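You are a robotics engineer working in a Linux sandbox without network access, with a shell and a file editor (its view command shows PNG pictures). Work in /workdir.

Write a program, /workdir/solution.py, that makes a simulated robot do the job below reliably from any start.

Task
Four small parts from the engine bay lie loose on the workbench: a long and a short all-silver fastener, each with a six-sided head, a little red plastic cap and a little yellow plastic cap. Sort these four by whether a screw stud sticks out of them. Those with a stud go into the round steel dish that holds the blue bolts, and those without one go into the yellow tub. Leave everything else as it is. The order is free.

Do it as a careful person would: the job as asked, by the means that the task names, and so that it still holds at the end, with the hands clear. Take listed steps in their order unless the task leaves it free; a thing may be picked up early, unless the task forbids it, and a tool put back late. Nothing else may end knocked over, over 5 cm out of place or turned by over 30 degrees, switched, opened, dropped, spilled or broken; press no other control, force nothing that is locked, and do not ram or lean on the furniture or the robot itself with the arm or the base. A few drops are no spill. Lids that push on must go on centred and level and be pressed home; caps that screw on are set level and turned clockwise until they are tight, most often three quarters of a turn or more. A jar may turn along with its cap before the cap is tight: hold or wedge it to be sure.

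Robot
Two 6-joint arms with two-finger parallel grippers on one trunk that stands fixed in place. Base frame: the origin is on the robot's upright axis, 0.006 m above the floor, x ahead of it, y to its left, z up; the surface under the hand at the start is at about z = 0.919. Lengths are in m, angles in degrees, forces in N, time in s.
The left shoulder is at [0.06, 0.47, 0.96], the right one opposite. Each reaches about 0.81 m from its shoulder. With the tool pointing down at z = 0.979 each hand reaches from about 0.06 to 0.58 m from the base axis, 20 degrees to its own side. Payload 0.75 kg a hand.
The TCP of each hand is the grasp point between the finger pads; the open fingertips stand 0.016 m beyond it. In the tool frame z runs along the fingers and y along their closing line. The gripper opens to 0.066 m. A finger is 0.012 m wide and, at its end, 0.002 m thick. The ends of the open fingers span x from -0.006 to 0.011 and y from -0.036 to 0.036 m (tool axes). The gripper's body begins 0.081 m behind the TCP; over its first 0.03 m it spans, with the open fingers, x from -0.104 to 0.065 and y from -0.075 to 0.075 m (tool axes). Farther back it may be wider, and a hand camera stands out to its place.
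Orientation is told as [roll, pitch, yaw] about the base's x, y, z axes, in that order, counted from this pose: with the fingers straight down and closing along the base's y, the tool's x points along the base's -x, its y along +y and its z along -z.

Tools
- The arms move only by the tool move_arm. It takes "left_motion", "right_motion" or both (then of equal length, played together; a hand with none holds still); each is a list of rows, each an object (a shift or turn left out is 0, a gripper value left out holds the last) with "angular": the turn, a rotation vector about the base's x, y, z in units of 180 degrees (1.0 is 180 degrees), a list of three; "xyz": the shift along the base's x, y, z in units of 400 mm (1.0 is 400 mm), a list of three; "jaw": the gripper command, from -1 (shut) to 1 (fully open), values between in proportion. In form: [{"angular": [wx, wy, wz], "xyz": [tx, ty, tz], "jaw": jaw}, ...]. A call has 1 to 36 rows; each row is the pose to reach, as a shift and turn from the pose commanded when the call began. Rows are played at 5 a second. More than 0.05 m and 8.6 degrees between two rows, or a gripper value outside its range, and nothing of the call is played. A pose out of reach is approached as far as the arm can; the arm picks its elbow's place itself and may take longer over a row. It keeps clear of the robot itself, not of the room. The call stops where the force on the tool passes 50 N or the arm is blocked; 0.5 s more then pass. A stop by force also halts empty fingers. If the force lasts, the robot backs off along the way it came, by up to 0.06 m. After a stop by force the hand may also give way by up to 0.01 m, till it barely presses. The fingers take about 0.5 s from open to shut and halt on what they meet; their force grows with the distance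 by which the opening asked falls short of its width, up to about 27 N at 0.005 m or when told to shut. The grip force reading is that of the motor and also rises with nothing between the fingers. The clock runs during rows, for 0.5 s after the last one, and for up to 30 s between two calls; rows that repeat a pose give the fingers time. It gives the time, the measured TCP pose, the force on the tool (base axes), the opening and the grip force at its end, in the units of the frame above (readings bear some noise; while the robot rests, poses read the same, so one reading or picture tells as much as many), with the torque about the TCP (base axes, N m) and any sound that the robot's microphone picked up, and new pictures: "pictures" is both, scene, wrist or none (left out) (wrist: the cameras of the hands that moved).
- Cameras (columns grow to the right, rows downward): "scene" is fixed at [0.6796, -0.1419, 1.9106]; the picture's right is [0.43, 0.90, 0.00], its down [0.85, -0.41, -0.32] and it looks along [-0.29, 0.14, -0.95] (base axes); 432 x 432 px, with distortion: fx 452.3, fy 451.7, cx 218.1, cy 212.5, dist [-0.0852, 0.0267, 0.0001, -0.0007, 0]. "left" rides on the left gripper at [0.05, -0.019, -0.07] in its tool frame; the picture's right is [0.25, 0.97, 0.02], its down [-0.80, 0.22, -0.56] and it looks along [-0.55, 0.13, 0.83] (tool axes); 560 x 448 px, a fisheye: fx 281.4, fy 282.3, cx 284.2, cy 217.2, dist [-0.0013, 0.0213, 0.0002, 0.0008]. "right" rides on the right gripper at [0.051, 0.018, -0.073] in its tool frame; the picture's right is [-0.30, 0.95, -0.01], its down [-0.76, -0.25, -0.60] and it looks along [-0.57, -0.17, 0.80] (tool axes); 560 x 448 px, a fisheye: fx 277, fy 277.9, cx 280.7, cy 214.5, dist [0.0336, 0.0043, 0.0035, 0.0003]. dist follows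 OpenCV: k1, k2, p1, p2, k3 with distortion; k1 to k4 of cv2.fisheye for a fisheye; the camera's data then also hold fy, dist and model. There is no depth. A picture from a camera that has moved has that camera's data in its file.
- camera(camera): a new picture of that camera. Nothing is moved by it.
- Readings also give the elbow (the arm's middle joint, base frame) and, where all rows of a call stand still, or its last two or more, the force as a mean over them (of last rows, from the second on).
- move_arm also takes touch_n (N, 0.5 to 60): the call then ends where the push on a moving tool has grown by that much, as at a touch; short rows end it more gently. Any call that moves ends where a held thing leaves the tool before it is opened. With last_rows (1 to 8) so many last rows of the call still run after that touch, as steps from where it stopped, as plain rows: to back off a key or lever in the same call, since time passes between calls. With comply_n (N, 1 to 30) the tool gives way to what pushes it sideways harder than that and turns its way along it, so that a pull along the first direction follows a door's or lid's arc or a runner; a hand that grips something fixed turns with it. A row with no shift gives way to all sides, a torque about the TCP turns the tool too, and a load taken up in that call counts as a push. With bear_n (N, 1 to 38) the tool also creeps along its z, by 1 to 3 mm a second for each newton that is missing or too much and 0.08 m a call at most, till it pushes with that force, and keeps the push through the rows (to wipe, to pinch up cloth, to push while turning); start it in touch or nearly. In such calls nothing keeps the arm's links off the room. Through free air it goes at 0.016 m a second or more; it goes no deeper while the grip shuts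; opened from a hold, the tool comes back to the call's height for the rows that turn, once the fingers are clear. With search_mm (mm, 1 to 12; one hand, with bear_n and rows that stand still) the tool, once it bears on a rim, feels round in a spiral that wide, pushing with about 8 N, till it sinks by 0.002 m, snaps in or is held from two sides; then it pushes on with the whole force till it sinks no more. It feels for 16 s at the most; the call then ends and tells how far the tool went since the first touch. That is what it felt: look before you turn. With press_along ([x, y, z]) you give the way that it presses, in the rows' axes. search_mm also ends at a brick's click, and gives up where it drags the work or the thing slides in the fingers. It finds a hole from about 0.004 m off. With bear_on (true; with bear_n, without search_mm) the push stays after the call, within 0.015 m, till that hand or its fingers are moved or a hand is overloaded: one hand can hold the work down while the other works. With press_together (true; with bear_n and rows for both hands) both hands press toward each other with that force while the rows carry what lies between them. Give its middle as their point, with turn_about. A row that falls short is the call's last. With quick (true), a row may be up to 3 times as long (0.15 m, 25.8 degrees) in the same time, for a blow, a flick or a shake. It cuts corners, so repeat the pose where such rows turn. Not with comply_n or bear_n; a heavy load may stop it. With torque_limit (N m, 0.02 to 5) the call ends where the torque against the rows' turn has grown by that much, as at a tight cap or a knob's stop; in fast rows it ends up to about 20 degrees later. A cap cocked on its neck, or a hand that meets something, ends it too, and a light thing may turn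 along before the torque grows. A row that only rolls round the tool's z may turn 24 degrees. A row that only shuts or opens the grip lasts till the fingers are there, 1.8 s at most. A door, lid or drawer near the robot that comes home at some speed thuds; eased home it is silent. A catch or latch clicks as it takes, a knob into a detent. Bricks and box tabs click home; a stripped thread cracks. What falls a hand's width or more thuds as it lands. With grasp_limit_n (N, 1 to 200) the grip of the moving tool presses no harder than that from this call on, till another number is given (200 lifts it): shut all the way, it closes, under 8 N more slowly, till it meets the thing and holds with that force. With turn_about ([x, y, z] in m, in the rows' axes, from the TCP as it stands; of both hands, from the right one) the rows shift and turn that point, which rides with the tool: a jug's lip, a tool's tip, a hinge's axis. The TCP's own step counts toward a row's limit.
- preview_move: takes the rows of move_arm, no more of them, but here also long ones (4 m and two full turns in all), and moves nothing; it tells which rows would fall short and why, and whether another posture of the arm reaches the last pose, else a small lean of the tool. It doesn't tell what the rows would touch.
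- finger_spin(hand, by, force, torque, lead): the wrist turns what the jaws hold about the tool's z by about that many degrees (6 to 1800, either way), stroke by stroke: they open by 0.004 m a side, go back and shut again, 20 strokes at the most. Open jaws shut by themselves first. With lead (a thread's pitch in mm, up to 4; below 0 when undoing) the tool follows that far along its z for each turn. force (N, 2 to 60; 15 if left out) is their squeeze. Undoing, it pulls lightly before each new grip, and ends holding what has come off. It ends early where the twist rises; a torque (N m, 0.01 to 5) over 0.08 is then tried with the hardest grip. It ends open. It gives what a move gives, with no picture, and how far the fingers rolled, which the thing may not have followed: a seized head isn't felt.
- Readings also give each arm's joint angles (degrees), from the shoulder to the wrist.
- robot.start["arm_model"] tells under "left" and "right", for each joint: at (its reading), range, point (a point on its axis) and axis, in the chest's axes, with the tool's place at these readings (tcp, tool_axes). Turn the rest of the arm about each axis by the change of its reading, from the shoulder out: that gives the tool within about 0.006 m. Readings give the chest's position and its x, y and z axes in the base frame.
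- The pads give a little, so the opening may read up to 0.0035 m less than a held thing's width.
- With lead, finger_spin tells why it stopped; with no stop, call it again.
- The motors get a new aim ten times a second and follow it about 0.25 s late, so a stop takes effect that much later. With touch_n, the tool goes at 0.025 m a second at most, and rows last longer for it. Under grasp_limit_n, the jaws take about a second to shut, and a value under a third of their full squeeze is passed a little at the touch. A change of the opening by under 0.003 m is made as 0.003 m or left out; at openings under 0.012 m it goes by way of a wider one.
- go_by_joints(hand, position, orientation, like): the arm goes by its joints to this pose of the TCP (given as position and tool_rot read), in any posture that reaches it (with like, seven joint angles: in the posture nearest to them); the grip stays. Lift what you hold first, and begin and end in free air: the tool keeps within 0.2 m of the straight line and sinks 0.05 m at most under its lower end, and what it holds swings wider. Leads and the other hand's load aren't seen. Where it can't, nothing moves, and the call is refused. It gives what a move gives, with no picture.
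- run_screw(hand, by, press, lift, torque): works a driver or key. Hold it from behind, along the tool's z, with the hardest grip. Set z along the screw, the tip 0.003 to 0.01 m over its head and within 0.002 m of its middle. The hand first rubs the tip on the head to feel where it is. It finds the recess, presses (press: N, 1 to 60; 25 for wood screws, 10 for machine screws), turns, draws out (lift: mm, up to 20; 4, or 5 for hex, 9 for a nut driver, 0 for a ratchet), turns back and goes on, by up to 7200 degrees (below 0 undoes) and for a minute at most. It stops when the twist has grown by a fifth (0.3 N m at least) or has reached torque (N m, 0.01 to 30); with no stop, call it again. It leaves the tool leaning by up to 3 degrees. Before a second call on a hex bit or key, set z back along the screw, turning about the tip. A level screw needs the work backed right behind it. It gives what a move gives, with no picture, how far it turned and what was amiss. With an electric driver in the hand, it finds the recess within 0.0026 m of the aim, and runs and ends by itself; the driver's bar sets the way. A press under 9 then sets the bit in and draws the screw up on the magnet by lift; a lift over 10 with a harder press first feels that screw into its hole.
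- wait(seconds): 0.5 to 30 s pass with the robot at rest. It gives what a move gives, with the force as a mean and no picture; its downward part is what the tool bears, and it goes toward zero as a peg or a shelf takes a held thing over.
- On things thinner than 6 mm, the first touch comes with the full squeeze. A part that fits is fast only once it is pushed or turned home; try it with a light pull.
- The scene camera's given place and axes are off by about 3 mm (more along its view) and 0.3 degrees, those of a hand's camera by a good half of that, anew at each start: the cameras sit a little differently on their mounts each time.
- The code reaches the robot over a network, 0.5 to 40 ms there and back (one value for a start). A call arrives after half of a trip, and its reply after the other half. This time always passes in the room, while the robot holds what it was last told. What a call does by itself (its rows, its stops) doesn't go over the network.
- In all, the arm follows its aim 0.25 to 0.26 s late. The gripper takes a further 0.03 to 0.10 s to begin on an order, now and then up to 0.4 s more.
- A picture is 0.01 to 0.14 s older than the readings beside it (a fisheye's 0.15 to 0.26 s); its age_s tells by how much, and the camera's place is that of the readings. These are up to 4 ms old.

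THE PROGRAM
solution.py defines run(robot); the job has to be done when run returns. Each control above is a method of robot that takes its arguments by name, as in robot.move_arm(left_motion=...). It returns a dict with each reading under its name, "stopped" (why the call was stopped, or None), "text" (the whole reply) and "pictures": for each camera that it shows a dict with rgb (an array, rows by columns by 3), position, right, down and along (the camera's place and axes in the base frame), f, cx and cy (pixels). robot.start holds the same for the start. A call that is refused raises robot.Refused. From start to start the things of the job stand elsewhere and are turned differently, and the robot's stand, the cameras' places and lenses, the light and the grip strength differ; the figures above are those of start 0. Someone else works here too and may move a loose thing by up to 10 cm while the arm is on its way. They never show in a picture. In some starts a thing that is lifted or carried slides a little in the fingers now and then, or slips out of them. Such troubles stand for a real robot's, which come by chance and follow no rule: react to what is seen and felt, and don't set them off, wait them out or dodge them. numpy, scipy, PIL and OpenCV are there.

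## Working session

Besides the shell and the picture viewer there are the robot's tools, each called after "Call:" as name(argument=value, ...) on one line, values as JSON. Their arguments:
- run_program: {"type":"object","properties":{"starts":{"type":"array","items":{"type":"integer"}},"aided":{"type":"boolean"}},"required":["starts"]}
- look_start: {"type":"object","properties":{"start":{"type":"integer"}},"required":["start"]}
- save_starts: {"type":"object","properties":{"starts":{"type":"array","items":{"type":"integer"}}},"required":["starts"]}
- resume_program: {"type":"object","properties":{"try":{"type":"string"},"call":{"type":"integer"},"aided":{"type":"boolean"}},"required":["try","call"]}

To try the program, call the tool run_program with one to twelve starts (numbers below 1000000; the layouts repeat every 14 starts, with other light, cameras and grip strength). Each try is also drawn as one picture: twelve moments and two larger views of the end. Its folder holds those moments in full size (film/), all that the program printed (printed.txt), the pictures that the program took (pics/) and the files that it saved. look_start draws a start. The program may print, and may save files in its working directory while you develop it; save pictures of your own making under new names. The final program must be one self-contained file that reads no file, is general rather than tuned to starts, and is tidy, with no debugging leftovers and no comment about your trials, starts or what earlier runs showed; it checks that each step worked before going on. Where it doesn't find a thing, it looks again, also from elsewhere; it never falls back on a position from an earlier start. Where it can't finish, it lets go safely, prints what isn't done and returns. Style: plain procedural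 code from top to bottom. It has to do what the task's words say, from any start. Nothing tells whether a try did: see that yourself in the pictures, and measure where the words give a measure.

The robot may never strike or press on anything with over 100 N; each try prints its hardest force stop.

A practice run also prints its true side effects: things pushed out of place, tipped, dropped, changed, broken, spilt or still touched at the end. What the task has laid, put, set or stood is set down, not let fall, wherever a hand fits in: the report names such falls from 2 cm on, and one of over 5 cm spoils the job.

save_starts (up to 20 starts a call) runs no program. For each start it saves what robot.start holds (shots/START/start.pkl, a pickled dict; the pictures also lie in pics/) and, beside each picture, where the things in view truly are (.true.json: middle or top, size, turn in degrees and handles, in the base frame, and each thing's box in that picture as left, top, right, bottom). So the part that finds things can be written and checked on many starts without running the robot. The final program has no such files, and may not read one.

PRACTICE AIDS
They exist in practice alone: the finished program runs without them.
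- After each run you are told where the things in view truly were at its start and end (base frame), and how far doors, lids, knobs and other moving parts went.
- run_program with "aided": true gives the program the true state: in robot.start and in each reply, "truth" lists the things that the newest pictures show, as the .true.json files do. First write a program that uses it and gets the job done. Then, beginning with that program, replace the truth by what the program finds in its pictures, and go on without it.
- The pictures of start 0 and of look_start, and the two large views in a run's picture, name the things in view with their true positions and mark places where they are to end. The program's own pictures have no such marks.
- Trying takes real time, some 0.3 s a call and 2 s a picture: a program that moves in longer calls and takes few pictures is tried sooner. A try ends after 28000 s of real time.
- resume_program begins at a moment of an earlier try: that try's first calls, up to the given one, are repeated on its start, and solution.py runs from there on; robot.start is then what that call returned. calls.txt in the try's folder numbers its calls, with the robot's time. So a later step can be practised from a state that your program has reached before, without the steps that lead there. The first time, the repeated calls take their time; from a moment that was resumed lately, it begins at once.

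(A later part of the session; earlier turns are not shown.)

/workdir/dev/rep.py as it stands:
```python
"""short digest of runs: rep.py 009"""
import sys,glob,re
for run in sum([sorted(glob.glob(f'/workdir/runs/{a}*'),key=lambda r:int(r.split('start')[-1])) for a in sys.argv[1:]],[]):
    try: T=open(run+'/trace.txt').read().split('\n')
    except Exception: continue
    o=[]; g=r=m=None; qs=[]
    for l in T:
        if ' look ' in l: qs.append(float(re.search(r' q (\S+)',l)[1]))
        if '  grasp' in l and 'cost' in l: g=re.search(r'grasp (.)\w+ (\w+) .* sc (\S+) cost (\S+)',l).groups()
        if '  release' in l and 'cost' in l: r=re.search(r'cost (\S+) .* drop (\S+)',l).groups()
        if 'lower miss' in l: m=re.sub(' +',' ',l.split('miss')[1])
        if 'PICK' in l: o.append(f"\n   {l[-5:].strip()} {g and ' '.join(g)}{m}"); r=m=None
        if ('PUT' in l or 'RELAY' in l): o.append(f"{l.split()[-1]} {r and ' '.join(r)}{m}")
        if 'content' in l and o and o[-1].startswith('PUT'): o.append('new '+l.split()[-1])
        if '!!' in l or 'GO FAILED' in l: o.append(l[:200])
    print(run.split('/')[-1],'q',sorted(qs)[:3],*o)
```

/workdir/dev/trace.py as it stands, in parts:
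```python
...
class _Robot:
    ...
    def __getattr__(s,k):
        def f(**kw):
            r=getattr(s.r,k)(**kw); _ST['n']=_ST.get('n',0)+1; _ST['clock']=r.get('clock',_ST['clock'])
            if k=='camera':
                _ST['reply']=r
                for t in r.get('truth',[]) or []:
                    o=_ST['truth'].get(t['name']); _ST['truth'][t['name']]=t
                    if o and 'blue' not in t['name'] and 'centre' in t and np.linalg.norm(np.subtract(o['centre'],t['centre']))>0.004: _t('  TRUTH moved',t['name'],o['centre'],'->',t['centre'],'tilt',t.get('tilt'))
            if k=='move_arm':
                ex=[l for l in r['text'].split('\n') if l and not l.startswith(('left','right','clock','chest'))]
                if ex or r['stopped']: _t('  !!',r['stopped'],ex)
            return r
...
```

```bash
cd /workdir && cat src/a_head.py src/g_motion.py src/h_job.py
```

```text
"""Put the two silver bolts into the steel dish and the two plastic caps into the yellow tub.

The scene camera gives a map of the bench's wood grain. Every hand picture is matched to that
map, which tells where the hand truly is; parts and vessels are measured in the same frame.
A part that no single arm can bring to its vessel is set down where the other arm reaches it.
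Lengths are in metres and angles in radians.
"""
import itertools

import cv2
import numpy as np
from scipy import ndimage, optimize
from scipy.spatial.transform import Rotation

HANDS = ("left", "right")
OTHER = {"left": "right", "right": "left"}
SHOULDER = {"left": np.array([0.06, 0.47, 0.96]), "right": np.array([0.06, -0.47, 0.96])}
FINGERS_DOWN = np.diag([-1.0, 1.0, -1.0])
UP = np.array([0.0, 0.0, 1.0])
LEVEL = 1 - UP
ARM_LENGTH = 0.606  # shoulder to wrist, stretched
HAND_LENGTH = 0.2  # wrist to TCP
FULL_GAP = 0.066
TIP = np.array([0.0045, 0.0, 0.016])  # middle between the fingertips, tool axes
SLACK = 0.023  # by how much a rising hand hangs lower than a sinking one
POSE_SPREAD = np.array([0.05, 0.05, 0.05, 0.012, 0.012, 0.012])  # of a hand's turn and place

GOAL = {"cap": "tub", "bolt": "dish"}  # there are two parts of each kind
BOLT_LENGTHS = (0.020, 0.025, 0.032, 0.042)  # the short and the long one, each small and large
FLANGE_RADII = (0.0058, 0.0072, 0.0077, 0.0101)
CAP_HEIGHT = 1.2  # in radii
VESSEL = {"dish": {"radii": (0.052, 0.088), "height": 0.035, "foot": 0.76, "mark": "blue"},
          "tub": {"radii": (0.036, 0.058), "height": 0.057, "foot": 0.84, "mark": "yellow"}}
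FLOOR = 0.005  # thickness of a vessel's floor
CONTENT = 0.023  # height over the bench of what lies in a vessel
HINT, LIKELY, SURE = 0.6, 0.68, 0.76  # how well a picture fits a part

MAP_STEP = 0.002
FINE_STEP = 0.0007



# ---------------------------------------------------------------- moving and looking

def read_arm(arm, reply):
    hand = arm["hand"]
    tilt = Rotation.from_euler("xyz", reply[hand + "_tool_rot"], degrees=True)
    arm.update(position=np.array(reply[hand + "_position"]), axes=tilt.as_matrix() @ FINGERS_DOWN,
               gap=reply[hand + "_finger_gap"])
    if arm["grasp"] and arm["gap"] < 0.3 * arm["grasp"]["width"]:
        arm.update(grasp=None, let_go_at=arm["position"])


def new_arm(robot, hand):
    """The arm's readings, and by how much the hand is truly shifted and turned from them."""
    arm = {"hand": hand, "shift": np.zeros(3), "twist": np.zeros(3), "slack": SLACK / 3,
           "finger_offsets": [], "grasp": None}
    read_arm(arm, robot.start)
    return arm


def waist_axes(arm):
    return turn(wrist_of(arm["hand"], arm["position"], arm["axes"])[1] * UP)


def true_pose(arm):
    waist = waist_axes(arm)
    return arm["position"] + waist @ arm["shift"], turn(waist @ arm["twist"]) @ arm["axes"]


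def is_near(arm, position, axes):
    now, now_axes = true_pose(arm)
    return (flat_distance(now, position) < 0.012 and abs(now[2] - position[2]) < 0.025
            and np.linalg.norm(turn_between(now_axes, axes)) < 0.35)


def play(robot, arm, poses):
    """Move along poses, the first of which is the present one. False if the move was cut short."""
    start, start_axes = poses[0]
    rows = [{"xyz": ((position - start) / 0.4).tolist(),
             "angular": (turn_between(start_axes, axes) / np.pi).tolist()}
            for position, axes in poses[1:]]
    height = arm["position"][2]
    reply = robot.move_arm(**{arm["hand"] + "_motion": rows})
    read_arm(arm, robot.wait(seconds=1.0) if reply["stopped"] else reply)
    lost = poses[-1][0][2] - start[2] - (arm["position"][2] - height)
    arm["slack"] = np.clip(arm["slack"] + lost, 0, SLACK)
    return reply["stopped"] is None


def move(robot, arm, position, axes):
    """One straight move, on which the hand turns with the arm so that the wrist is not wrung."""
    start, start_axes = true_pose(arm)
    shift = position - start
    if shift[2] > 0.006 or flat_distance(position, start) > 0.02:
        shift[2] += SLACK - arm["slack"]
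    first, last = (wrist_of(arm["hand"], *pose)[1] for pose in ((start, start_axes), (position, axes)))
    bent = turn_between(FINGERS_DOWN, turn(-first * UP) @ start_axes)
    bend = turn_between(FINGERS_DOWN, turn(-last * UP) @ axes) - bent
    angle = np.linalg.norm(bend) + abs(last - first)
    count = int(max(np.linalg.norm(shift) / 0.025, angle / 0.085)) + 1
    poses = [(start + share * shift,
              turn((first + share * (last - first)) * UP) @ turn(bent + share * bend) @ FINGERS_DOWN)
             for share in (1 - np.cos(np.linspace(0, np.pi, count + 1))) / 2]
    rows = count // (count // 34 + 1) + 1
    return all(play(robot, arm, poses[i:i + rows + 1]) for i in range(0, count, rows))


def go(robot, arm, position, axes, tolerance=0.008):
    """Move to a pose in free air and correct what the soft joints leave over."""
    for _ in range(5):
        now, now_axes = true_pose(arm)
        miss = max(np.linalg.norm(position - now), np.linalg.norm(turn_between(now_axes, axes)) / 8)
        if miss < tolerance:
            return True
        if not move(robot, arm, position, axes):
            return False
    return np.linalg.norm(position - true_pose(arm)[0]) < 2.5 * tolerance


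def lower(robot, arm, position, axes, way):
    """Come down to a pose along a line in short steps, until there or held up. Gives the miss."""
    pushed = 0
    for _ in range(20):
        now = true_pose(arm)[0]
        above = now[2] - position[2]
        if above < 0.0006 or pushed > 0.005:
            break
        step = min(0.018, above / 2 + 0.002, above)
        slack = arm["slack"]
        if not move(robot, arm, position + (above - step) * way, axes):
            break
        sunk = now[2] - true_pose(arm)[0][2]
        pushed = pushed + max(step - sunk - slack, 0) if above < 0.02 and sunk < step / 3 else 0
    return true_pose(arm)[0] - position


def set_gap(robot, arm, gap, force=200):
    row = {"jaw": float(np.clip(2 * gap / FULL_GAP - 1, -1, 1))}
    read_arm(arm, robot.move_arm(**{arm["hand"] + "_motion": [row] * 3}, grasp_limit_n=force))


def rise(robot, arm, z, way=UP):
    """Bring the TCP up to this height, drawing it in as far as the reach demands."""
    position, axes = true_pose(arm)
    if position[2] < z - 0.008:
        position = position + (z - position[2]) * way
        wrist = wrist_of(arm["hand"], position, axes)[0]
        allowed = np.sqrt((0.975 * ARM_LENGTH) ** 2 - wrist[2] ** 2) / np.linalg.norm(wrist[:2])
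        go(robot, arm, position - max(1 - allowed, 0) * wrist * LEVEL, axes)


def park(robot, arm, bench):
    """Draw the hand back to its shoulder, clear of the work, the other arm and the scene camera."""
    position = SHOULDER[arm["hand"]] * LEVEL + [0.17, 0, bench["z"] + 0.22]
    if flat_distance(position, true_pose(arm)[0]) > 0.04:
        rise(robot, arm, bench["z"] + 0.1)
        go(robot, arm, position, FINGERS_DOWN, 0.04)


def scene_picture(robot):
    """The mean of two scene pictures, which has less noise than one."""
    first, second = (as_view(robot.camera(camera="scene")["pictures"]["scene"]) for _ in range(2))
    return dict(first, rgb=(first["rgb"] + second["rgb"]) / 2)


def hand_picture(robot, arm):
    read_arm(arm, robot.wait(seconds=0.5))
    return as_view(robot.camera(camera=arm["hand"])["pictures"][arm["hand"]])


def locate(robot, arm, bench):
    """A picture from the hand at its true pose, from which the arm's error is learnt anew."""
    read = hand_picture(robot, arm)
    if arm["gap"] > FULL_GAP - 0.001:
        contrast, offset = finger_offset(read, arm)
        if contrast > 0.22:
            arm["finger_offsets"].append(offset)
    if arm["finger_offsets"]:
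        read["position"] -= arm["axes"] @ np.median(arm["finger_offsets"], axis=0)
    read["free"] = free_sight(read, arm)
    position, axes = true_pose(arm)
    error, lever = axes @ arm["axes"].T, read["position"] - arm["position"]
    expected = dict(read, axes=error @ read["axes"], position=position + error @ lever)
    view, quality = align(bench, expected, open_view(bench, expected))
    twist = turn_between(read["axes"], view["axes"])
    shift = view["position"] - turn(twist) @ lever - arm["position"]
    if quality < 0.42 or np.linalg.norm(twist) > 0.2 or np.linalg.norm(shift) > 0.045:
        return dict(expected, doubt=0.1)
    arm.update(shift=waist_axes(arm).T @ shift, twist=waist_axes(arm).T @ twist)
    return view


def look(robot, arm, bench):
    """A picture from the hand, by which the places of vessels and parts are brought up to date."""
    view = locate(robot, arm, bench)
    for vessel in bench["vessels"].values():
        track_vessel(bench, view, vessel)
    note_parts(bench, view)
    return view


def view_pose(bench, hand, spot, swing=0.0):
    """A pose high over the work with the fingers pointing at the spot, leaning only for reach."""
    spot = np.r_[spot[:2], bench["z"]]
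    heading = wrist_of(hand, spot, FINGERS_DOWN)[1]
    for lean in np.arange(0, 0.75, 0.05):
        axes = turn(heading * UP) @ turn([0, -lean, 0]) @ turn(swing * UP) @ FINGERS_DOWN
        position = spot + 0.115 * axes[:, 2] / axes[2, 2]
        if reachable(hand, position, axes):
            return position, axes
    return None


def nearer_hand(spot):
    return min(HANDS, key=lambda hand: flat_distance(spot, SHOULDER[hand]))


def look_at(robot, arms, bench, spot, hand=None, swing=0.0):
    """A picture of a spot from above, or None if it is out of reach."""
    arm = arms[hand or nearer_hand(spot)]
    pose = view_pose(bench, arm["hand"], spot, swing)
    if pose is None:
        return None
    park(robot, arms[OTHER[arm["hand"]]], bench)
    rise(robot, arm, bench["z"] + 0.1)
    if not arm["grasp"] and arm["gap"] < FULL_GAP - 0.001:
        set_gap(robot, arm, FULL_GAP)
    go(robot, arm, *pose, 0.025)
    return look(robot, arm, bench)


# ---------------------------------------------------------------- the job

def first_survey(robot, arms):
    """The bench with its height, from the first pictures or from farther forward; else None."""
    pictures = robot.start["pictures"]
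    z = find_bench_height(as_view(pictures["scene"]), [as_view(pictures[hand]) for hand in HANDS])
    for x in (0.36, 0.44):
        if z is None:
            for hand, arm in arms.items():
                go(robot, arm, np.r_[x, SHOULDER[hand][1] / 2, arm["position"][2]], FINGERS_DOWN)
            views = [hand_picture(robot, arm) for arm in arms.values()]
            z = find_bench_height(scene_picture(robot), views)
    return z and {"z": z, "vessels": {}, "parts": [], "failures": []}


def survey(robot, arms, bench):
    """Map the bench and what is on it anew, with both hands out of the scene camera's way."""
    for arm in arms.values():
        park(robot, arm, bench)
    scene = scene_picture(robot)
    bench.update(map_bench(scene, bench["z"]), scene=scene, edge=find_front_edge(scene, bench["z"]))
    for name in VESSEL:
        spotted, known = spot_vessel(bench, scene, name), bench["vessels"].get(name)
        if spotted and not (known and flat_distance(spotted["centre"], known["centre"]) < 0.012):
            bench["vessels"][name] = spotted
    map_clutter(bench)
    note_parts(bench, scene)


def find_vessel(robot, arms, bench, name):
    """Measure a vessel from close by, unless that is done. Whether it was found."""
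    for spot in lookouts(bench, (0.45, 0)):
        vessel = bench["vessels"].get(name)
        if vessel and vessel["measured"]:
            return True
        place = vessel["centre"] if vessel else spot
        view = look_at(robot, arms, bench, place)
        if vessel and view and rim_in_place(bench, view, vessel):
            if flat_distance(vessel["centre"], place) < 0.012:
                measure_vessel(bench, [bench["scene"], view], vessel)
                note_content(bench, view, vessel)
            else:
                survey(robot, arms, bench)
            continue
        bench["vessels"].pop(name, None)
        spotted = view and spot_vessel(bench, view, name)
        if spotted:
            bench["vessels"][name] = spotted
            map_clutter(bench)
    return False


def inspect_vessel(robot, arms, bench, vessel, hand=None):
    """Look into the vessel. Gives the area of what is new in it, or None if it is not seen."""
    view = look_at(robot, arms, bench, vessel["centre"], hand)
    return note_content(bench, view, vessel) if view and rim_in_place(bench, view, vessel) else None


def search(robot, arms, bench, kind, spots, needed, swing=0.0):
    """A part that fits well from right above, or None. Hints are followed first, then the spots."""
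    passed = []
    while True:
        hints = [part["centre"] for part in sorted(bench["parts"], key=lambda part: -part["score"])
                 if part["kind"] == kind and (spots or part["score"] > needed)]
        left = [spot for spot in hints + spots
                if all(flat_distance(spot, other) > 0.02 for other in passed)]
        if not left:
            return None
        passed.append(left[0])
        forget(bench, kind, left[0])
        look_at(robot, arms, bench, left[0], swing=swing)
        part = sighting(bench, kind, left[0])
        if part and part["score"] > needed:
            return part


def choose_hand(bench, part, vessel):
    """The hand that takes the part best, counting a change of hands on the way against it."""
    costs = {}
    for hand in HANDS:
        grasp = plan_grasp(bench, part, hand)
        if grasp:
            costs[hand] = grasp["cost"] + (0 if delivers(bench, grasp, hand, vessel) else 1.5)
    return min(costs, key=costs.get, default=None)


def hover_over_part(robot, arm, bench, part):
    """Look and correct until the hand stands over its grasp of the part. Gives that, or None."""
    for _ in range(5):
        part = sighting(bench, part["kind"], part["centre"])
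        grasp = part and plan_grasp(bench, part, arm["hand"])
        if not grasp:
            return None
        hover = grasp["position"] + 0.08 * way_up(grasp["axes"])
        if is_near(arm, hover, grasp["axes"]):
            return grasp
        go(robot, arm, hover, grasp["axes"])
        look(robot, arm, bench)
    return None


def pick(robot, arms, bench, part, hand):
    """Take the part up. Whether the fingers closed on it."""
    arm = arms[hand]
    look_at(robot, arms, bench, part["centre"], hand)
    grasp = hover_over_part(robot, arm, bench, part)
    if not grasp:
        return False
    forget(bench, part["kind"], part["centre"])
    way = way_up(grasp["axes"])
    set_gap(robot, arm, grasp["width"] + 0.016)
    if lower(robot, arm, grasp["position"], grasp["axes"], way)[2] < 0.008:
        set_gap(robot, arm, 0, 9 if part["kind"] == "cap" else 200)
    gripped = 0.3 * grasp["width"] < arm["gap"] < grasp["width"] + 0.005
    if gripped:
        arm["grasp"] = dict(grasp, width=arm["gap"])
    else:
        set_gap(robot, arm, grasp["width"] + 0.016)
    rise(robot, arm, bench["z"] + 0.105, way)
    return gripped


def set_down(robot, arm, bench, position, axes):
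    """Lower the load until it rests, free it by opening a little and draw the fingers up."""
    lower(robot, arm, position, axes, UP)
    if arm["grasp"]:
        held = arm["gap"]
        arm.update(grasp=None, let_go_at=position)
        set_gap(robot, arm, held + 0.009)
        set_gap(robot, arm, arm["gap"] - 0.0035)
    rise(robot, arm, bench["z"] + 0.1)


def put_in_vessel(robot, arms, bench, vessel, hand):
    """Lay the load in a free place of the vessel, once the vessel is seen to be right below."""
    arm = arms[hand]
    grasp = arm["grasp"]
    for _ in range(3):
        if not arm["grasp"] or inspect_vessel(robot, arms, bench, vessel, hand) is None:
            return
        release = plan_release(bench, grasp, hand, floor_spots(bench, vessel))
        if not (release and arm["grasp"]):
            return
        offset = release["position"] - np.r_[vessel["centre"], 0]
        go(robot, arm, release["position"] * LEVEL + (bench["z"] + 0.11) * UP, release["axes"])
        in_place = rim_in_place(bench, look(robot, arm, bench), vessel)
        position = offset + np.r_[vessel["centre"], 0]
        if arm["grasp"] and in_place and flat_distance(position, true_pose(arm)[0]) < 0.012:
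            set_down(robot, arm, bench, position, release["axes"])
            load = offset + grasp["load"] @ release["axes"].T
            vessel["laid"] = np.vstack([vessel["laid"], load[:, :2]])


def put_on_bench(robot, arm, bench):
    """Lay the load where both hands reach it, or else back where it was taken."""
    release = plan_release(bench, arm["grasp"], arm["hand"], shared_spots(bench)) or arm["grasp"]
    go(robot, arm, release["position"] * LEVEL + (bench["z"] + 0.1) * UP, release["axes"])
    look(robot, arm, bench)
    if arm["grasp"]:
        set_down(robot, arm, bench, release["position"], release["axes"])


def transfer(robot, arms, bench, part, vessel):
    """Carry the part into the vessel or toward it. Gives where it was let go, or None."""
    hand = choose_hand(bench, part, vessel)
    if not hand or not pick(robot, arms, bench, part, hand):
        bench["failures"].append(part["centre"])
        return None
    arm = arms[hand]
    if arm["grasp"] and delivers(bench, arm["grasp"], hand, vessel):
        put_in_vessel(robot, arms, bench, vessel, hand)
    if arm["grasp"]:
        put_on_bench(robot, arm, bench)
    return arm["let_go_at"]


def has_arrived(robot, arms, bench, vessel, place):
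    """Look where a part was let go. Whether it shows in the vessel."""
    if flat_distance(place, vessel["centre"]) < vessel["radius"] + 0.04:
        return (inspect_vessel(robot, arms, bench, vessel) or 0) > 0.00005
    look_at(robot, arms, bench, place)
    return False


def sort_parts(robot, arms, bench, kind):
    """Bring the two parts of a kind into their vessel. Gives how many were seen to arrive."""
    arrived, near = 0, None
    for _ in range(16):
        survey(robot, arms, bench)
        found = {name: find_vessel(robot, arms, bench, name) for name in VESSEL}
        if not found[GOAL[kind]]:
            print(f"The {GOAL[kind]} was not found.")
            break
        vessel = bench["vessels"][GOAL[kind]]
        if near is None:
            near = np.mean([other["centre"] for other in bench["vessels"].values()], axis=0)
        spots = lookouts(bench, near) if arrived < 2 else []
        part = search(robot, arms, bench, kind, spots, SURE)
        if spots and not part:
            part = search(robot, arms, bench, kind, spots, LIKELY, swing=0.9)
        if not part:
            break
        near = transfer(robot, arms, bench, part, vessel)
        if near is None:
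            near = part["centre"]
        elif has_arrived(robot, arms, bench, vessel, near):
            arrived, near = arrived + 1, None
    return arrived


def run(robot):
    arms = {hand: new_arm(robot, hand) for hand in HANDS}
    bench = first_survey(robot, arms)
    if not bench:
        print("Not done: the bench was not found, so nothing is sorted.")
        return
    for kind, name in GOAL.items():
        missing = 2 - sort_parts(robot, arms, bench, kind)
        if missing > 0:
            print(f"Not done: {missing} of the 2 {kind}s not seen to arrive in the {name}.")
        else:
            print(f"Both {kind}s are in the {name}.")
    for arm in arms.values():
        park(robot, arm, bench)
```

```bash
cd /workdir && python - <<'E'
import re
s=open('dev/trace.py').read()
s=s.replace("not l.startswith(('left','right','clock','chest'))","not l.startswith(('left','right','clock','chest','stops so far'))")
open('dev/trace.py','w').write(s)
s=open('dev/rep.py').read()
s=s.replace("if '!!' in l or 'GO FAILED' in l: o.append(l[:200])","if ('!!' in l and '!! None' not in l) or 'GO FAILED' in l: o.append(l[:60])")
open('dev/rep.py','w').write(s)
E
cat src/e_things.py src/f_plan.py
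```

```text
# ---------------------------------------------------------------- vessels and parts in pictures

def ring_mean(image, inner, outer):
    """For each map cell the image's mean over a ring around it."""
    radius = np.linalg.norm(level_grid((0, 0), outer + MAP_STEP, MAP_STEP, 0), axis=2)
    ring = np.clip(np.minimum(radius - inner, outer - radius) / MAP_STEP + 0.5, 0, 1)
    return cv2.filter2D(image.astype(np.float32), -1, ring / ring.sum())


def spot_vessel(bench, view, name):
    """The vessel as one picture shows it: a yellow disc, or a steel one with blue in it."""
    shape = VESSEL[name]
    grid = level_grid((0.5, 0), (0.36, 0.76), MAP_STEP, bench["z"] + shape["height"])
    masks = colours(view)
    body = sample(view, masks["yellow" if name == "tub" else "steel"] & view["free"], grid)
    blue = sample(view, masks["blue"], grid)
    around = body * (inside_edge(bench, grid) > 0.005)
    found, best = None, 0.55
    for radius in np.arange(*shape["radii"], MAP_STEP):
        score = ring_mean(body, radius - 0.007, radius) - ring_mean(around, radius, radius + 0.007)
        score *= inside_edge(bench, grid) > 0.3 * radius
        if name == "tub":
            score *= ring_mean(body, 0, radius) > 0.6
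        else:
            score *= abs(ring_mean(blue, 0, 0.65 * radius) - 0.33) < 0.32
        if score.max() > best:
            best = score.max()
            found = dict(shape, name=name, centre=grid[peak(score)][:2], radius=radius,
                         measured=False, content=np.zeros((0, 2)), laid=np.zeros((0, 2)))
    return found


def rim_contrast(view, centres, radius, width, hidden=0.15):
    """How clearly the picture changes across level circles, with a set value for hidden pieces."""
    inner, outer = (np.reshape(centres, (-1, 1, 3)) + size * circle(90)
                    for size in (radius - width, radius + width))
    ratio = (sample(view, view["rgb"], outer) + 10) / (sample(view, view["rgb"], inner) + 10)
    step = np.linalg.norm(np.log(ratio), axis=2)
    seen = sample(view, view["free"], outer) * sample(view, view["free"], inner) > 0.99
    return np.where(seen, step / (step + 0.5), hidden).mean(1)


def measure_vessel(bench, views, vessel):
    """Fit the place, radius and height of the vessel's rim to all the pictures."""
    def contrast(rim, width):
        centre = [rim[0], rim[1], bench["z"] + rim[3]]
        odd = rim[3] / vessel["height"] - 1
        return sum(rim_contrast(view, centre, rim[2], width)[0] for view in views) - odd ** 2 / 4

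    rims = [np.r_[vessel["centre"], vessel["radius"], vessel["height"] * factor]
            for factor in np.arange(0.7, 1.35, 0.04)]
    rim = sharpest(contrast, max(rims, key=lambda rim: contrast(rim, 0.003)), (0.003, 0.001))
    vessel.update(centre=rim[:2], radius=rim[2], height=rim[3], measured=True)


def track_vessel(bench, view, vessel):
    """Follow the vessel to where a hand's picture shows its rim clearly and from close by."""
    centre = np.r_[vessel["centre"], bench["z"] + vessel["height"]]
    for half, step in ((0.12, 0.005), (0.005, 0.0005)):
        centres = level_grid(centre, half, step, centre[2]).reshape(-1, 3)
        contrast = rim_contrast(view, centres, vessel["radius"], 0.0015 + step / 2)
        centre = centres[contrast.argmax()]
    inside = centre + np.multiply.outer(np.arange(0.002, vessel["radius"], 0.002), circle(90))
    marked = sample(view, colours(view)[vessel["mark"]] & view["free"], inside).mean()
    if contrast.max() > 0.37 and marked > 0.03 and flat_distance(centre, view["position"]) < 0.22:
        vessel["centre"] = centre[:2]


def rim_in_place(bench, view, vessel):
    """Whether the pieces of the rim that are not hidden show where they should be."""
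    centres = level_grid(vessel["centre"], 0.003, 0.001, bench["z"] + vessel["height"])
    return rim_contrast(view, centres, vessel["radius"], 0.003, hidden=0.43).max() > 0.44


def note_content(bench, view, vessel):
    """Enter where things lie in the vessel. Gives the area of those that were not there before.

    Floor and wall are smooth or edged one way only, while a part has edges in all directions.
    """
    grid = level_grid(vessel["centre"], vessel["radius"], FINE_STEP, bench["z"] + 0.014)
    over_rim = project_down(view, grid, bench["z"] + vessel["height"])
    seen = shrink((sample(view, view["free"], grid) > 0.99)
                  & (flat_distance(over_rim, vessel["centre"]) < vessel["radius"]), 6)
    seen &= flat_distance(grid, vessel["centre"]) < (vessel["foot"] + 0.03) * vessel["radius"]
    light = np.log(blur(sample(view, view["rgb"][..., :2].mean(2), grid), 1.2) + 15)
    down, across = np.gradient(light)
    edges = (down + 1j * across) ** 2
    edges /= abs(edges) + 0.025 ** 2
    corners = blur(abs(edges), 5) - np.hypot(blur(edges.real, 5), blur(edges.imag, 5))
    masks = colours(view)
    blue, red = (shrink(sample(view, masks[name], grid) > 0.5, 2) for name in ("blue", "red"))
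    other = shrink(ndimage.binary_fill_holes((corners > 0.22) & ~grow(blue, 10) & seen), 3)
    other = grow(other & ~grow(blue, 10) | red, 3) & seen
    offsets = grid[..., :2] - vessel["centre"]
    known = np.zeros_like(seen)
    known[tuple(np.round((vessel["content"] - offsets[0, 0]) / FINE_STEP).astype(int).T)] = True
    vessel["content"] = offsets[np.where(seen, other | grow(blue, 2), known)]
    return (other & ~grow(known, 2)).sum() * FINE_STEP ** 2


def blobs(mask, least_area, most_area):
    """Masks of the connected patches of a fine grid with an area between the limits."""
    _, labels, stats, _ = cv2.connectedComponentsWithStats(mask.astype(np.uint8))
    areas = stats[1:, cv2.CC_STAT_AREA] * FINE_STEP ** 2
    return (labels == i + 1 for i in np.flatnonzero((areas > least_area) & (areas < most_area)))


def open_view(bench, view):
    """Where a picture is free and shows no vessel."""
    outlines = [project(view, vessel_points(bench, vessel)) for vessel in bench["vessels"].values()
                if (np.r_[vessel["centre"], bench["z"]] - view["position"]) @ view["axes"][:, 2] > 0.05]
    return view["free"] & ~grow(hull_mask(view["free"].shape, outlines), 3)


def fine_grid(view, z):
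    """A fine grid over as much of the bench as the view shows well."""
    if view["model"] == "fisheye":
        return level_grid(view["position"], 0.25, FINE_STEP, z)
    return level_grid((0.48, 0), (0.32, 0.62), FINE_STEP, z)


def find_caps(bench, view, clear):
    """Compact red and yellow things of a cap's size that the picture shows whole on the wood."""
    eye = view["position"]
    grid = fine_grid(view, bench["z"] + 0.011)
    hidden = grow(sample(view, clear, grid) < 0.5, 2)
    masks = colours(view)
    not_wood = sample(view, ~masks["wood"] & clear, grid)
    caps = []
    for colour in ("red", "yellow"):
        coloured = sample(view, masks[colour] & clear, grid) > 0.5
        for blob in blobs(ndimage.binary_fill_holes(coloured), 0.00017, 0.0013):
            points = grid[blob]
            centre = points.mean(0)
            slant = flat_distance(centre, eye) / (eye - centre)[2]
            narrow, long = 2 * np.sqrt(np.linalg.eigvalsh(np.cov(points[:, :2].T)))
            filled = len(points) * FINE_STEP ** 2 / (np.pi * narrow * long)
            whole = (blob & hidden).sum() < 0.03 * len(points)
            if whole and filled > 0.9 and 0.007 < narrow < 0.018 and long < 1.7 * narrow:
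                crowded = not_wood[grow(blob, 14) & ~grow(blob, 8)].mean()
                caps.append({"kind": "cap", "centre": centre[:2], "yaw": 0.0,
                             "radius": max(narrow - 0.0008, long - 0.002 - 0.004 * slant),
                             "score": filled - 0.05 * slant - 0.3 * crowded})
    return caps


def bolt_outline(body, sight):
    """The body as it appears, seen along the line of sight, on a fine grid 5 mm over the bench."""
    cells = (body[..., :2] - (body[..., 2:] - 0.005) * sight[:2] / sight[2]) / FINE_STEP + 55
    return blur(hull_mask((111, 111), cells[..., ::-1]), 1.0)


def best_of(parts):
    return max(parts, key=lambda part: part["score"], default=None)


def fit_bolt(grey, detail, centre, sight):
    """The bolt, with its size and pose, that covers a patch's greyness and fine detail best."""
    def placed(length, yaw):
        score = 0
        for cue, slim, share in ((grey, 0.75, 0.6), (detail, 1.0, 0.4)):
            outline = bolt_outline(bolt_body(length, yaw, slim), sight)
            overlap = cv2.matchTemplate(cue, outline, cv2.TM_CCORR)
            score = score + share * overlap / (np.linalg.norm(cue) * np.linalg.norm(outline) + 10)
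        shift = (np.array(peak(score)) - len(score) // 2) * FINE_STEP
        return {"kind": "bolt", "centre": centre[:2] + shift, "yaw": yaw, "length": length,
                "score": score.max()}

    bolt = best_of(placed(length, yaw) for length in (0.023, 0.036)
                   for yaw in np.radians(np.arange(0, 360, 12)))
    bolt = best_of(placed(length, bolt["yaw"]) for length in np.arange(0.02, 0.043, 0.002))
    return best_of(placed(bolt["length"], bolt["yaw"] + step) for step in np.linspace(-0.1, 0.1, 5))


def above_usual(image, ground, span):
    """The image less its local median over the ground; span is the range that its values take."""
    image = image - np.median(image[ground])
    levels = np.clip(image * ground / span * 255 + 128, 0, 255).astype(np.uint8)
    return image - (cv2.medianBlur(levels, 61) / 255 - 0.5) * span


def find_bolts(bench, view, clear):
    """Bolts in a picture: bare steel is greyer than the wood and has sharper edges."""
    eye = view["position"]
    grid = fine_grid(view, bench["z"] + 0.005)
    rgb = sample(view, view["rgb"], grid)
    masks = colours(view)
    coloured = sample(view, masks["red"] | masks["yellow"] | masks["blue"], grid) > 0.5
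    hidden = sample(view, clear, grid) < 0.5
    plain = ~grow(hidden | coloured, 2)
    ground = plain & (inside_edge(bench, grid) > 0)
    if ground.sum() < 5000:
        return []
    light = tones(rgb)[0]
    plain &= ~grow(shrink(above_usual(light, ground, 3.0) < -0.55, 3), 5)
    tint = above_usual(tones(blur(rgb, 0.8))[1:].sum(0), ground, 1.0)
    grey = np.clip((-tint - 0.01) / 0.1, 0, 1) * (ground & plain)
    detail = abs(blur(light, 0.6) - blur(light, 1.3))
    detail = blur(np.clip(detail / (np.median(detail[ground]) + 0.001) / 4 - 0.4, 0, 1), 1) * plain
    steel = grow(shrink(grow((grey > 0.45) & (blur(detail, 3) > 0.1), 2), 4), 2)
    hidden = grow(hidden | shrink(coloured, 1), 4)
    bolts = []
    for blob in blobs(steel, 0.00004, 0.0009):
        i, j = np.round(np.argwhere(blob).mean(0)).astype(int)
        whole = not (blob & hidden).any() and min(i, j, *np.subtract(blob.shape, (i, j))) > 75
        if not whole or inside_edge(bench, grid[blob]).max() < 0.006:
            continue
        window = np.s_[i - 75:i + 76, j - 75:j + 76]
        near = grow(blob[window], 18)
        cues = [(cue[window] * near).astype(np.float32) for cue in (grey, detail)]
        bolts.append(fit_bolt(*cues, grid[i, j], grid[i, j] - eye))
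    return bolts


def sighting(bench, kind, place):
    """The known part of this kind that lies at the place, or None."""
    return best_of(part for part in bench["parts"]
                   if part["kind"] == kind and flat_distance(part["centre"], place) < 0.03)


def forget(bench, kind, place):
    bench["parts"] = [part for part in bench["parts"]
                      if part["kind"] != kind or flat_distance(part["centre"], place) > 0.03]


def in_plain_sight(bench, view, clear, place):
    around = level_grid(place, 0.03, 0.005, bench["z"] + 0.005)
    close = np.linalg.norm(around - view["position"], axis=2).max() < 0.25
    return close and sample(view, clear, around).min() > 0.5


def note_parts(bench, view):
    """Enter the parts that the picture shows on the bench, and drop those that are gone."""
    clear = open_view(bench, view)
    bench["parts"] = [part for part in bench["parts"]
                      if not in_plain_sight(bench, view, clear, part["centre"])]
    found = find_caps(bench, view, clear) + find_bolts(bench, view, clear)
    for part in sorted(found, key=lambda part: part["score"]):
        failures = sum(flat_distance(place, part["centre"]) < 0.02 for place in bench["failures"])
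        doubt = max(bench["doubt"][cells_of(bench, part["centre"])], view.get("doubt", 0))
        part["score"] -= doubt + 0.05 * failures
        if part["score"] > HINT:
            forget(bench, part["kind"], part["centre"])
            bench["parts"].append(part)


# ---------------------------------------------------------------- planning

def wrist_of(hand, position, axes):
    """The wrist as seen from the shoulder, and the direction in which the arm stands."""
    wrist = position - HAND_LENGTH * axes[..., 2] - SHOULDER[hand]
    return wrist, np.arctan2(wrist[..., 1], wrist[..., 0])


def reachable(hand, position, axes):
    """Whether the arm gets there with reach to spare and its wrist neither straight nor wrung."""
    wrist, heading = wrist_of(hand, position, axes)
    stretch = np.linalg.norm(wrist, axis=-1) / ARM_LENGTH
    slope = np.arcsin(wrist[..., 2] / stretch / ARM_LENGTH) - np.arccos(np.minimum(stretch, 1))
    outward = np.stack([np.cos(heading), np.sin(heading), 0 * heading], -1)
    bend = np.arccos(np.cos(slope) * (outward * axes[..., 2]).sum(-1)
                     + np.sin(slope) * axes[..., 2, 2])
    twist = np.arccos(np.clip((np.cross(UP, outward) * axes[..., 1]).sum(-1), -1, 1))
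    return (stretch > 0.35) & (stretch < 0.965) & (bend > 0.45) & (bend < 2.05) & (twist < 1.9)


def way_up(axes):
    """The shift per unit of height along which the hand comes to a part and leaves with it."""
    return UP - 0.45 * axes[..., 2] * LEVEL


def hand_turns(hand, position, yaw, rolls):
    """Orientations that the arm can hold at a place and above it, with their costs, best first."""
    angles = np.radians(list(itertools.product(range(0, 360, 15), range(-48, 49, 6), rolls)))
    turns = Rotation.from_euler("ZYX", angles + [yaw, 0, 0]).as_matrix() @ FINGERS_DOWN
    heading = wrist_of(hand, position, turns)[1]
    costs = (0.3 * (1 - np.cos(angles[:, 0] + yaw - heading))
             + (angles[:, 1] / 0.8) ** 2 + (angles[:, 2] / 0.3) ** 2)
    fine = reachable(hand, position, turns) & reachable(hand, position + 0.08 * way_up(turns), turns)
    return [(costs[i], turns[i]) for i in np.argsort(costs) if fine[i]]


def map_clutter(bench):
    """Mark the tools on the bench, which are longer than parts and stains. Wide ones may be tall.

    What looks like a part on or beside a tool, or off the scene picture, is doubted.
    """
    scene, grid = bench["scene"], bench["grid"]
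    masks = colours(scene)
    on_bench = inside_edge(bench, grid) > 0.012
    thing = (sample(scene, masks["steel"] | ~masks["wood"], grid) > 0.5) & on_bench
    for vessel in bench["vessels"].values():
        outline = project_down(scene, vessel_points(bench, vessel), bench["z"])
        thing &= ~grow(cells_under(bench, outline), 4)
    _, labels, stats, _ = cv2.connectedComponentsWithStats(thing.astype(np.uint8))
    thing &= np.hypot(*stats[:, 2:4].T)[labels] * MAP_STEP > 0.06
    wide = grow(blur(thing, 10) > 0.6, 6)
    unknown = (sample(scene, scene["free"], grid) < 0.5) & on_bench
    bench.update(clutter=0.024 * thing + 0.03 * wide, maybe_tall=wide | unknown,
                 doubt=0.15 * (grow(thing, 12) | unknown) + 0.3 * shrink(wide, 6))


def cells_under(bench, points):
    return hull_mask(bench["grid"].shape, [np.transpose(cells_of(bench, points)[::-1])])


def relief(bench, skip=None):
    """The z of the top of whatever stands on each map cell, but for the part to skip."""
    heights = bench["clutter"].astype(np.float32)
    if skip:
        heights[grow(cells_under(bench, part_points(bench, skip)[0]), 5)] = 0
    for vessel in bench["vessels"].values():
        share = flat_distance(bench["grid"], vessel["centre"]) / vessel["radius"]
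        wall = np.interp(share, [vessel["foot"], 0.98], [FLOOR, vessel["height"]])
        heights[share < 1.02] = wall[share < 1.02]
        filled = cells_of(bench, np.vstack([vessel["content"], vessel["laid"]]) + vessel["centre"])
        heights[filled] = np.maximum(heights[filled], CONTENT)
    for part in bench["parts"]:
        if part is not skip and part["score"] > SURE:
            points = part_points(bench, part)[0]
            under = cells_under(bench, points)
            heights[under] = np.maximum(heights[under], points[:, 2].max() - bench["z"])
    return heights + np.float32(bench["z"])


def with_margins(tops):
    """The relief with a tight and with a comfortable margin around everything."""
    return np.array([cv2.dilate(tops, disc(cells)) for cells in (1, 4)])


def grasp_pose(bench, part, axes):
    """Where the TCP goes for this orientation, how wide the part is there and how deep it sits."""
    points, middle = part_points(bench, part)
    across = (points - middle) @ axes
    across = across[abs(across[:, 0]) < 0.009, 1]
    width = np.ptp(across)
    pad = TIP[0] - 0.003 * axes[2, 0]
    position = middle + axes @ [-pad, across.min() + width / 2, 0]
    lowest = position[2] + (finger_sections(width + 0.016) @ axes[2]).min()
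    wanted = bench["z"] + (0.0005 if part["kind"] == "bolt" else 0.4 * CAP_HEIGHT * part["radius"])
    position += axes[:, 2] * (wanted - lowest) / axes[2, 2]
    return position, width, TIP[2] - (middle - position) @ axes[:, 2]


def plan_grasp(bench, part, hand):
    """The best way for the hand to take the part without touching anything else, or None."""
    tops = with_margins(relief(bench, part))
    best = None
    for cost, axes in hand_turns(hand, part_points(bench, part)[1], part["yaw"], range(-16, 17, 8)):
        if part["kind"] == "bolt":
            askew = np.arcsin(min(abs(turn(part["yaw"] * UP)[:, 0] @ axes[:, 1]), 1))
            cost += (askew / 0.55) ** 2
        if best and cost > best["cost"]:
            continue
        position, width, depth = grasp_pose(bench, part, axes)
        path = position + np.outer([0, 0.02, 0.04], way_up(axes))
        points = path[:, None] + hand_points(width + 0.016) @ axes.T
        tight, loose = (max((top[cells_of(bench, points)] - points[..., 2]).max(), 0) for top in tops)
        cost += max(0.004 - depth, 0) / 0.002 + tight / 0.001 + loose / 0.015
        if tight < 0.025 and not (best and cost > best["cost"]):
            best = {"cost": cost, "position": position, "axes": axes, "width": width,
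                    "load": (part_points(bench, part)[0] - position) @ axes}
    return best


def plan_release(bench, grasp, hand, spots):
    """The pose that brings the load nearest to one of the spots, with room around it, or None."""
    tops = with_margins(relief(bench))
    middle = (grasp["load"].min(0) + grasp["load"].max(0)) / 2
    load = grasp["load"] - middle
    resting = -(load @ grasp["axes"][2]).min()
    solid = np.vstack([load, load / 2, hand_points(grasp["width"] + 0.008) - middle])
    best = None
    nearest = spots[flat_distance(spots, SHOULDER[hand]).argmin()]
    for cost, axes in hand_turns(hand, nearest, 0, [0]):
        if best and cost > best["cost"]:
            break
        here = spots[reachable(hand, spots - axes @ middle + 0.07 * UP, axes)]
        if not len(here):
            continue
        points = here[:, None] + solid @ axes.T + resting * UP
        cells = cells_of(bench, points)
        tight, loose = ((top[cells] - points[..., 2]).max(1) for top in tops)
        costs = cost + tight / 0.004 + loose / 0.012
        i = costs.argmin()
        if tight[i] < 0.03 and not (best and costs[i] > best["cost"]):
            best = {"cost": costs[i], "axes": axes, "spot": here[i], "drop": tight[i],
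                    "position": here[i] + (resting + tight[i] + 0.002) * UP - axes @ middle}
    return best


def floor_spots(bench, vessel):
    """Spots of the vessel's floor but for its very middle, so that a second part finds room."""
    spots = level_grid(vessel["centre"], vessel["radius"], 0.004, bench["z"] + FLOOR)
    distance = flat_distance(spots, vessel["centre"])
    return spots[(distance > 0.014) & (distance < vessel["foot"] * vessel["radius"] - 0.008)]


def delivers(bench, grasp, hand, vessel):
    """Whether this hand can lay the load in the vessel, and about as well as the other one."""
    own, other = (plan_release(bench, grasp, side, floor_spots(bench, vessel))
                  for side in (hand, OTHER[hand]))
    return bool(own) and not (other and other["cost"] < own["cost"] - 2)


def shared_spots(bench):
    """Bare spots of the bench, away from its edge, that both arms reach most easily."""
    bare = (relief(bench) < bench["z"] + 0.001) & (inside_edge(bench, bench["grid"]) > 0)
    room = ndimage.distance_transform_edt(bare & grow(bench["seen"], 3)) * MAP_STEP
    stretch = np.max([flat_distance(bench["grid"], SHOULDER[hand]) for hand in HANDS], axis=0)
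    merit = np.minimum(room, 0.06) - 0.3 * np.maximum(stretch, 0.54)
    return bench["grid"].reshape(-1, 3)[np.argsort(-merit.ravel())[:10]]


def lookouts(bench, near):
    """Spots from which the hands can view the bench, clear of what may be tall, nearest first."""
    room = ndimage.distance_transform_edt(~bench["maybe_tall"]) * MAP_STEP
    inside = inside_edge(bench, bench["grid"])
    rows = (inside > 0) & (inside < 0.4) & (abs(inside % 0.11 - 0.03) < MAP_STEP)
    spots, chosen = bench["grid"][rows & (room > 0.09), :2], []
    while len(spots):
        chosen.append(spots[flat_distance(spots, near).argmin()])
        spots = spots[flat_distance(spots, chosen[-1]) > 0.105]
    return chosen
```

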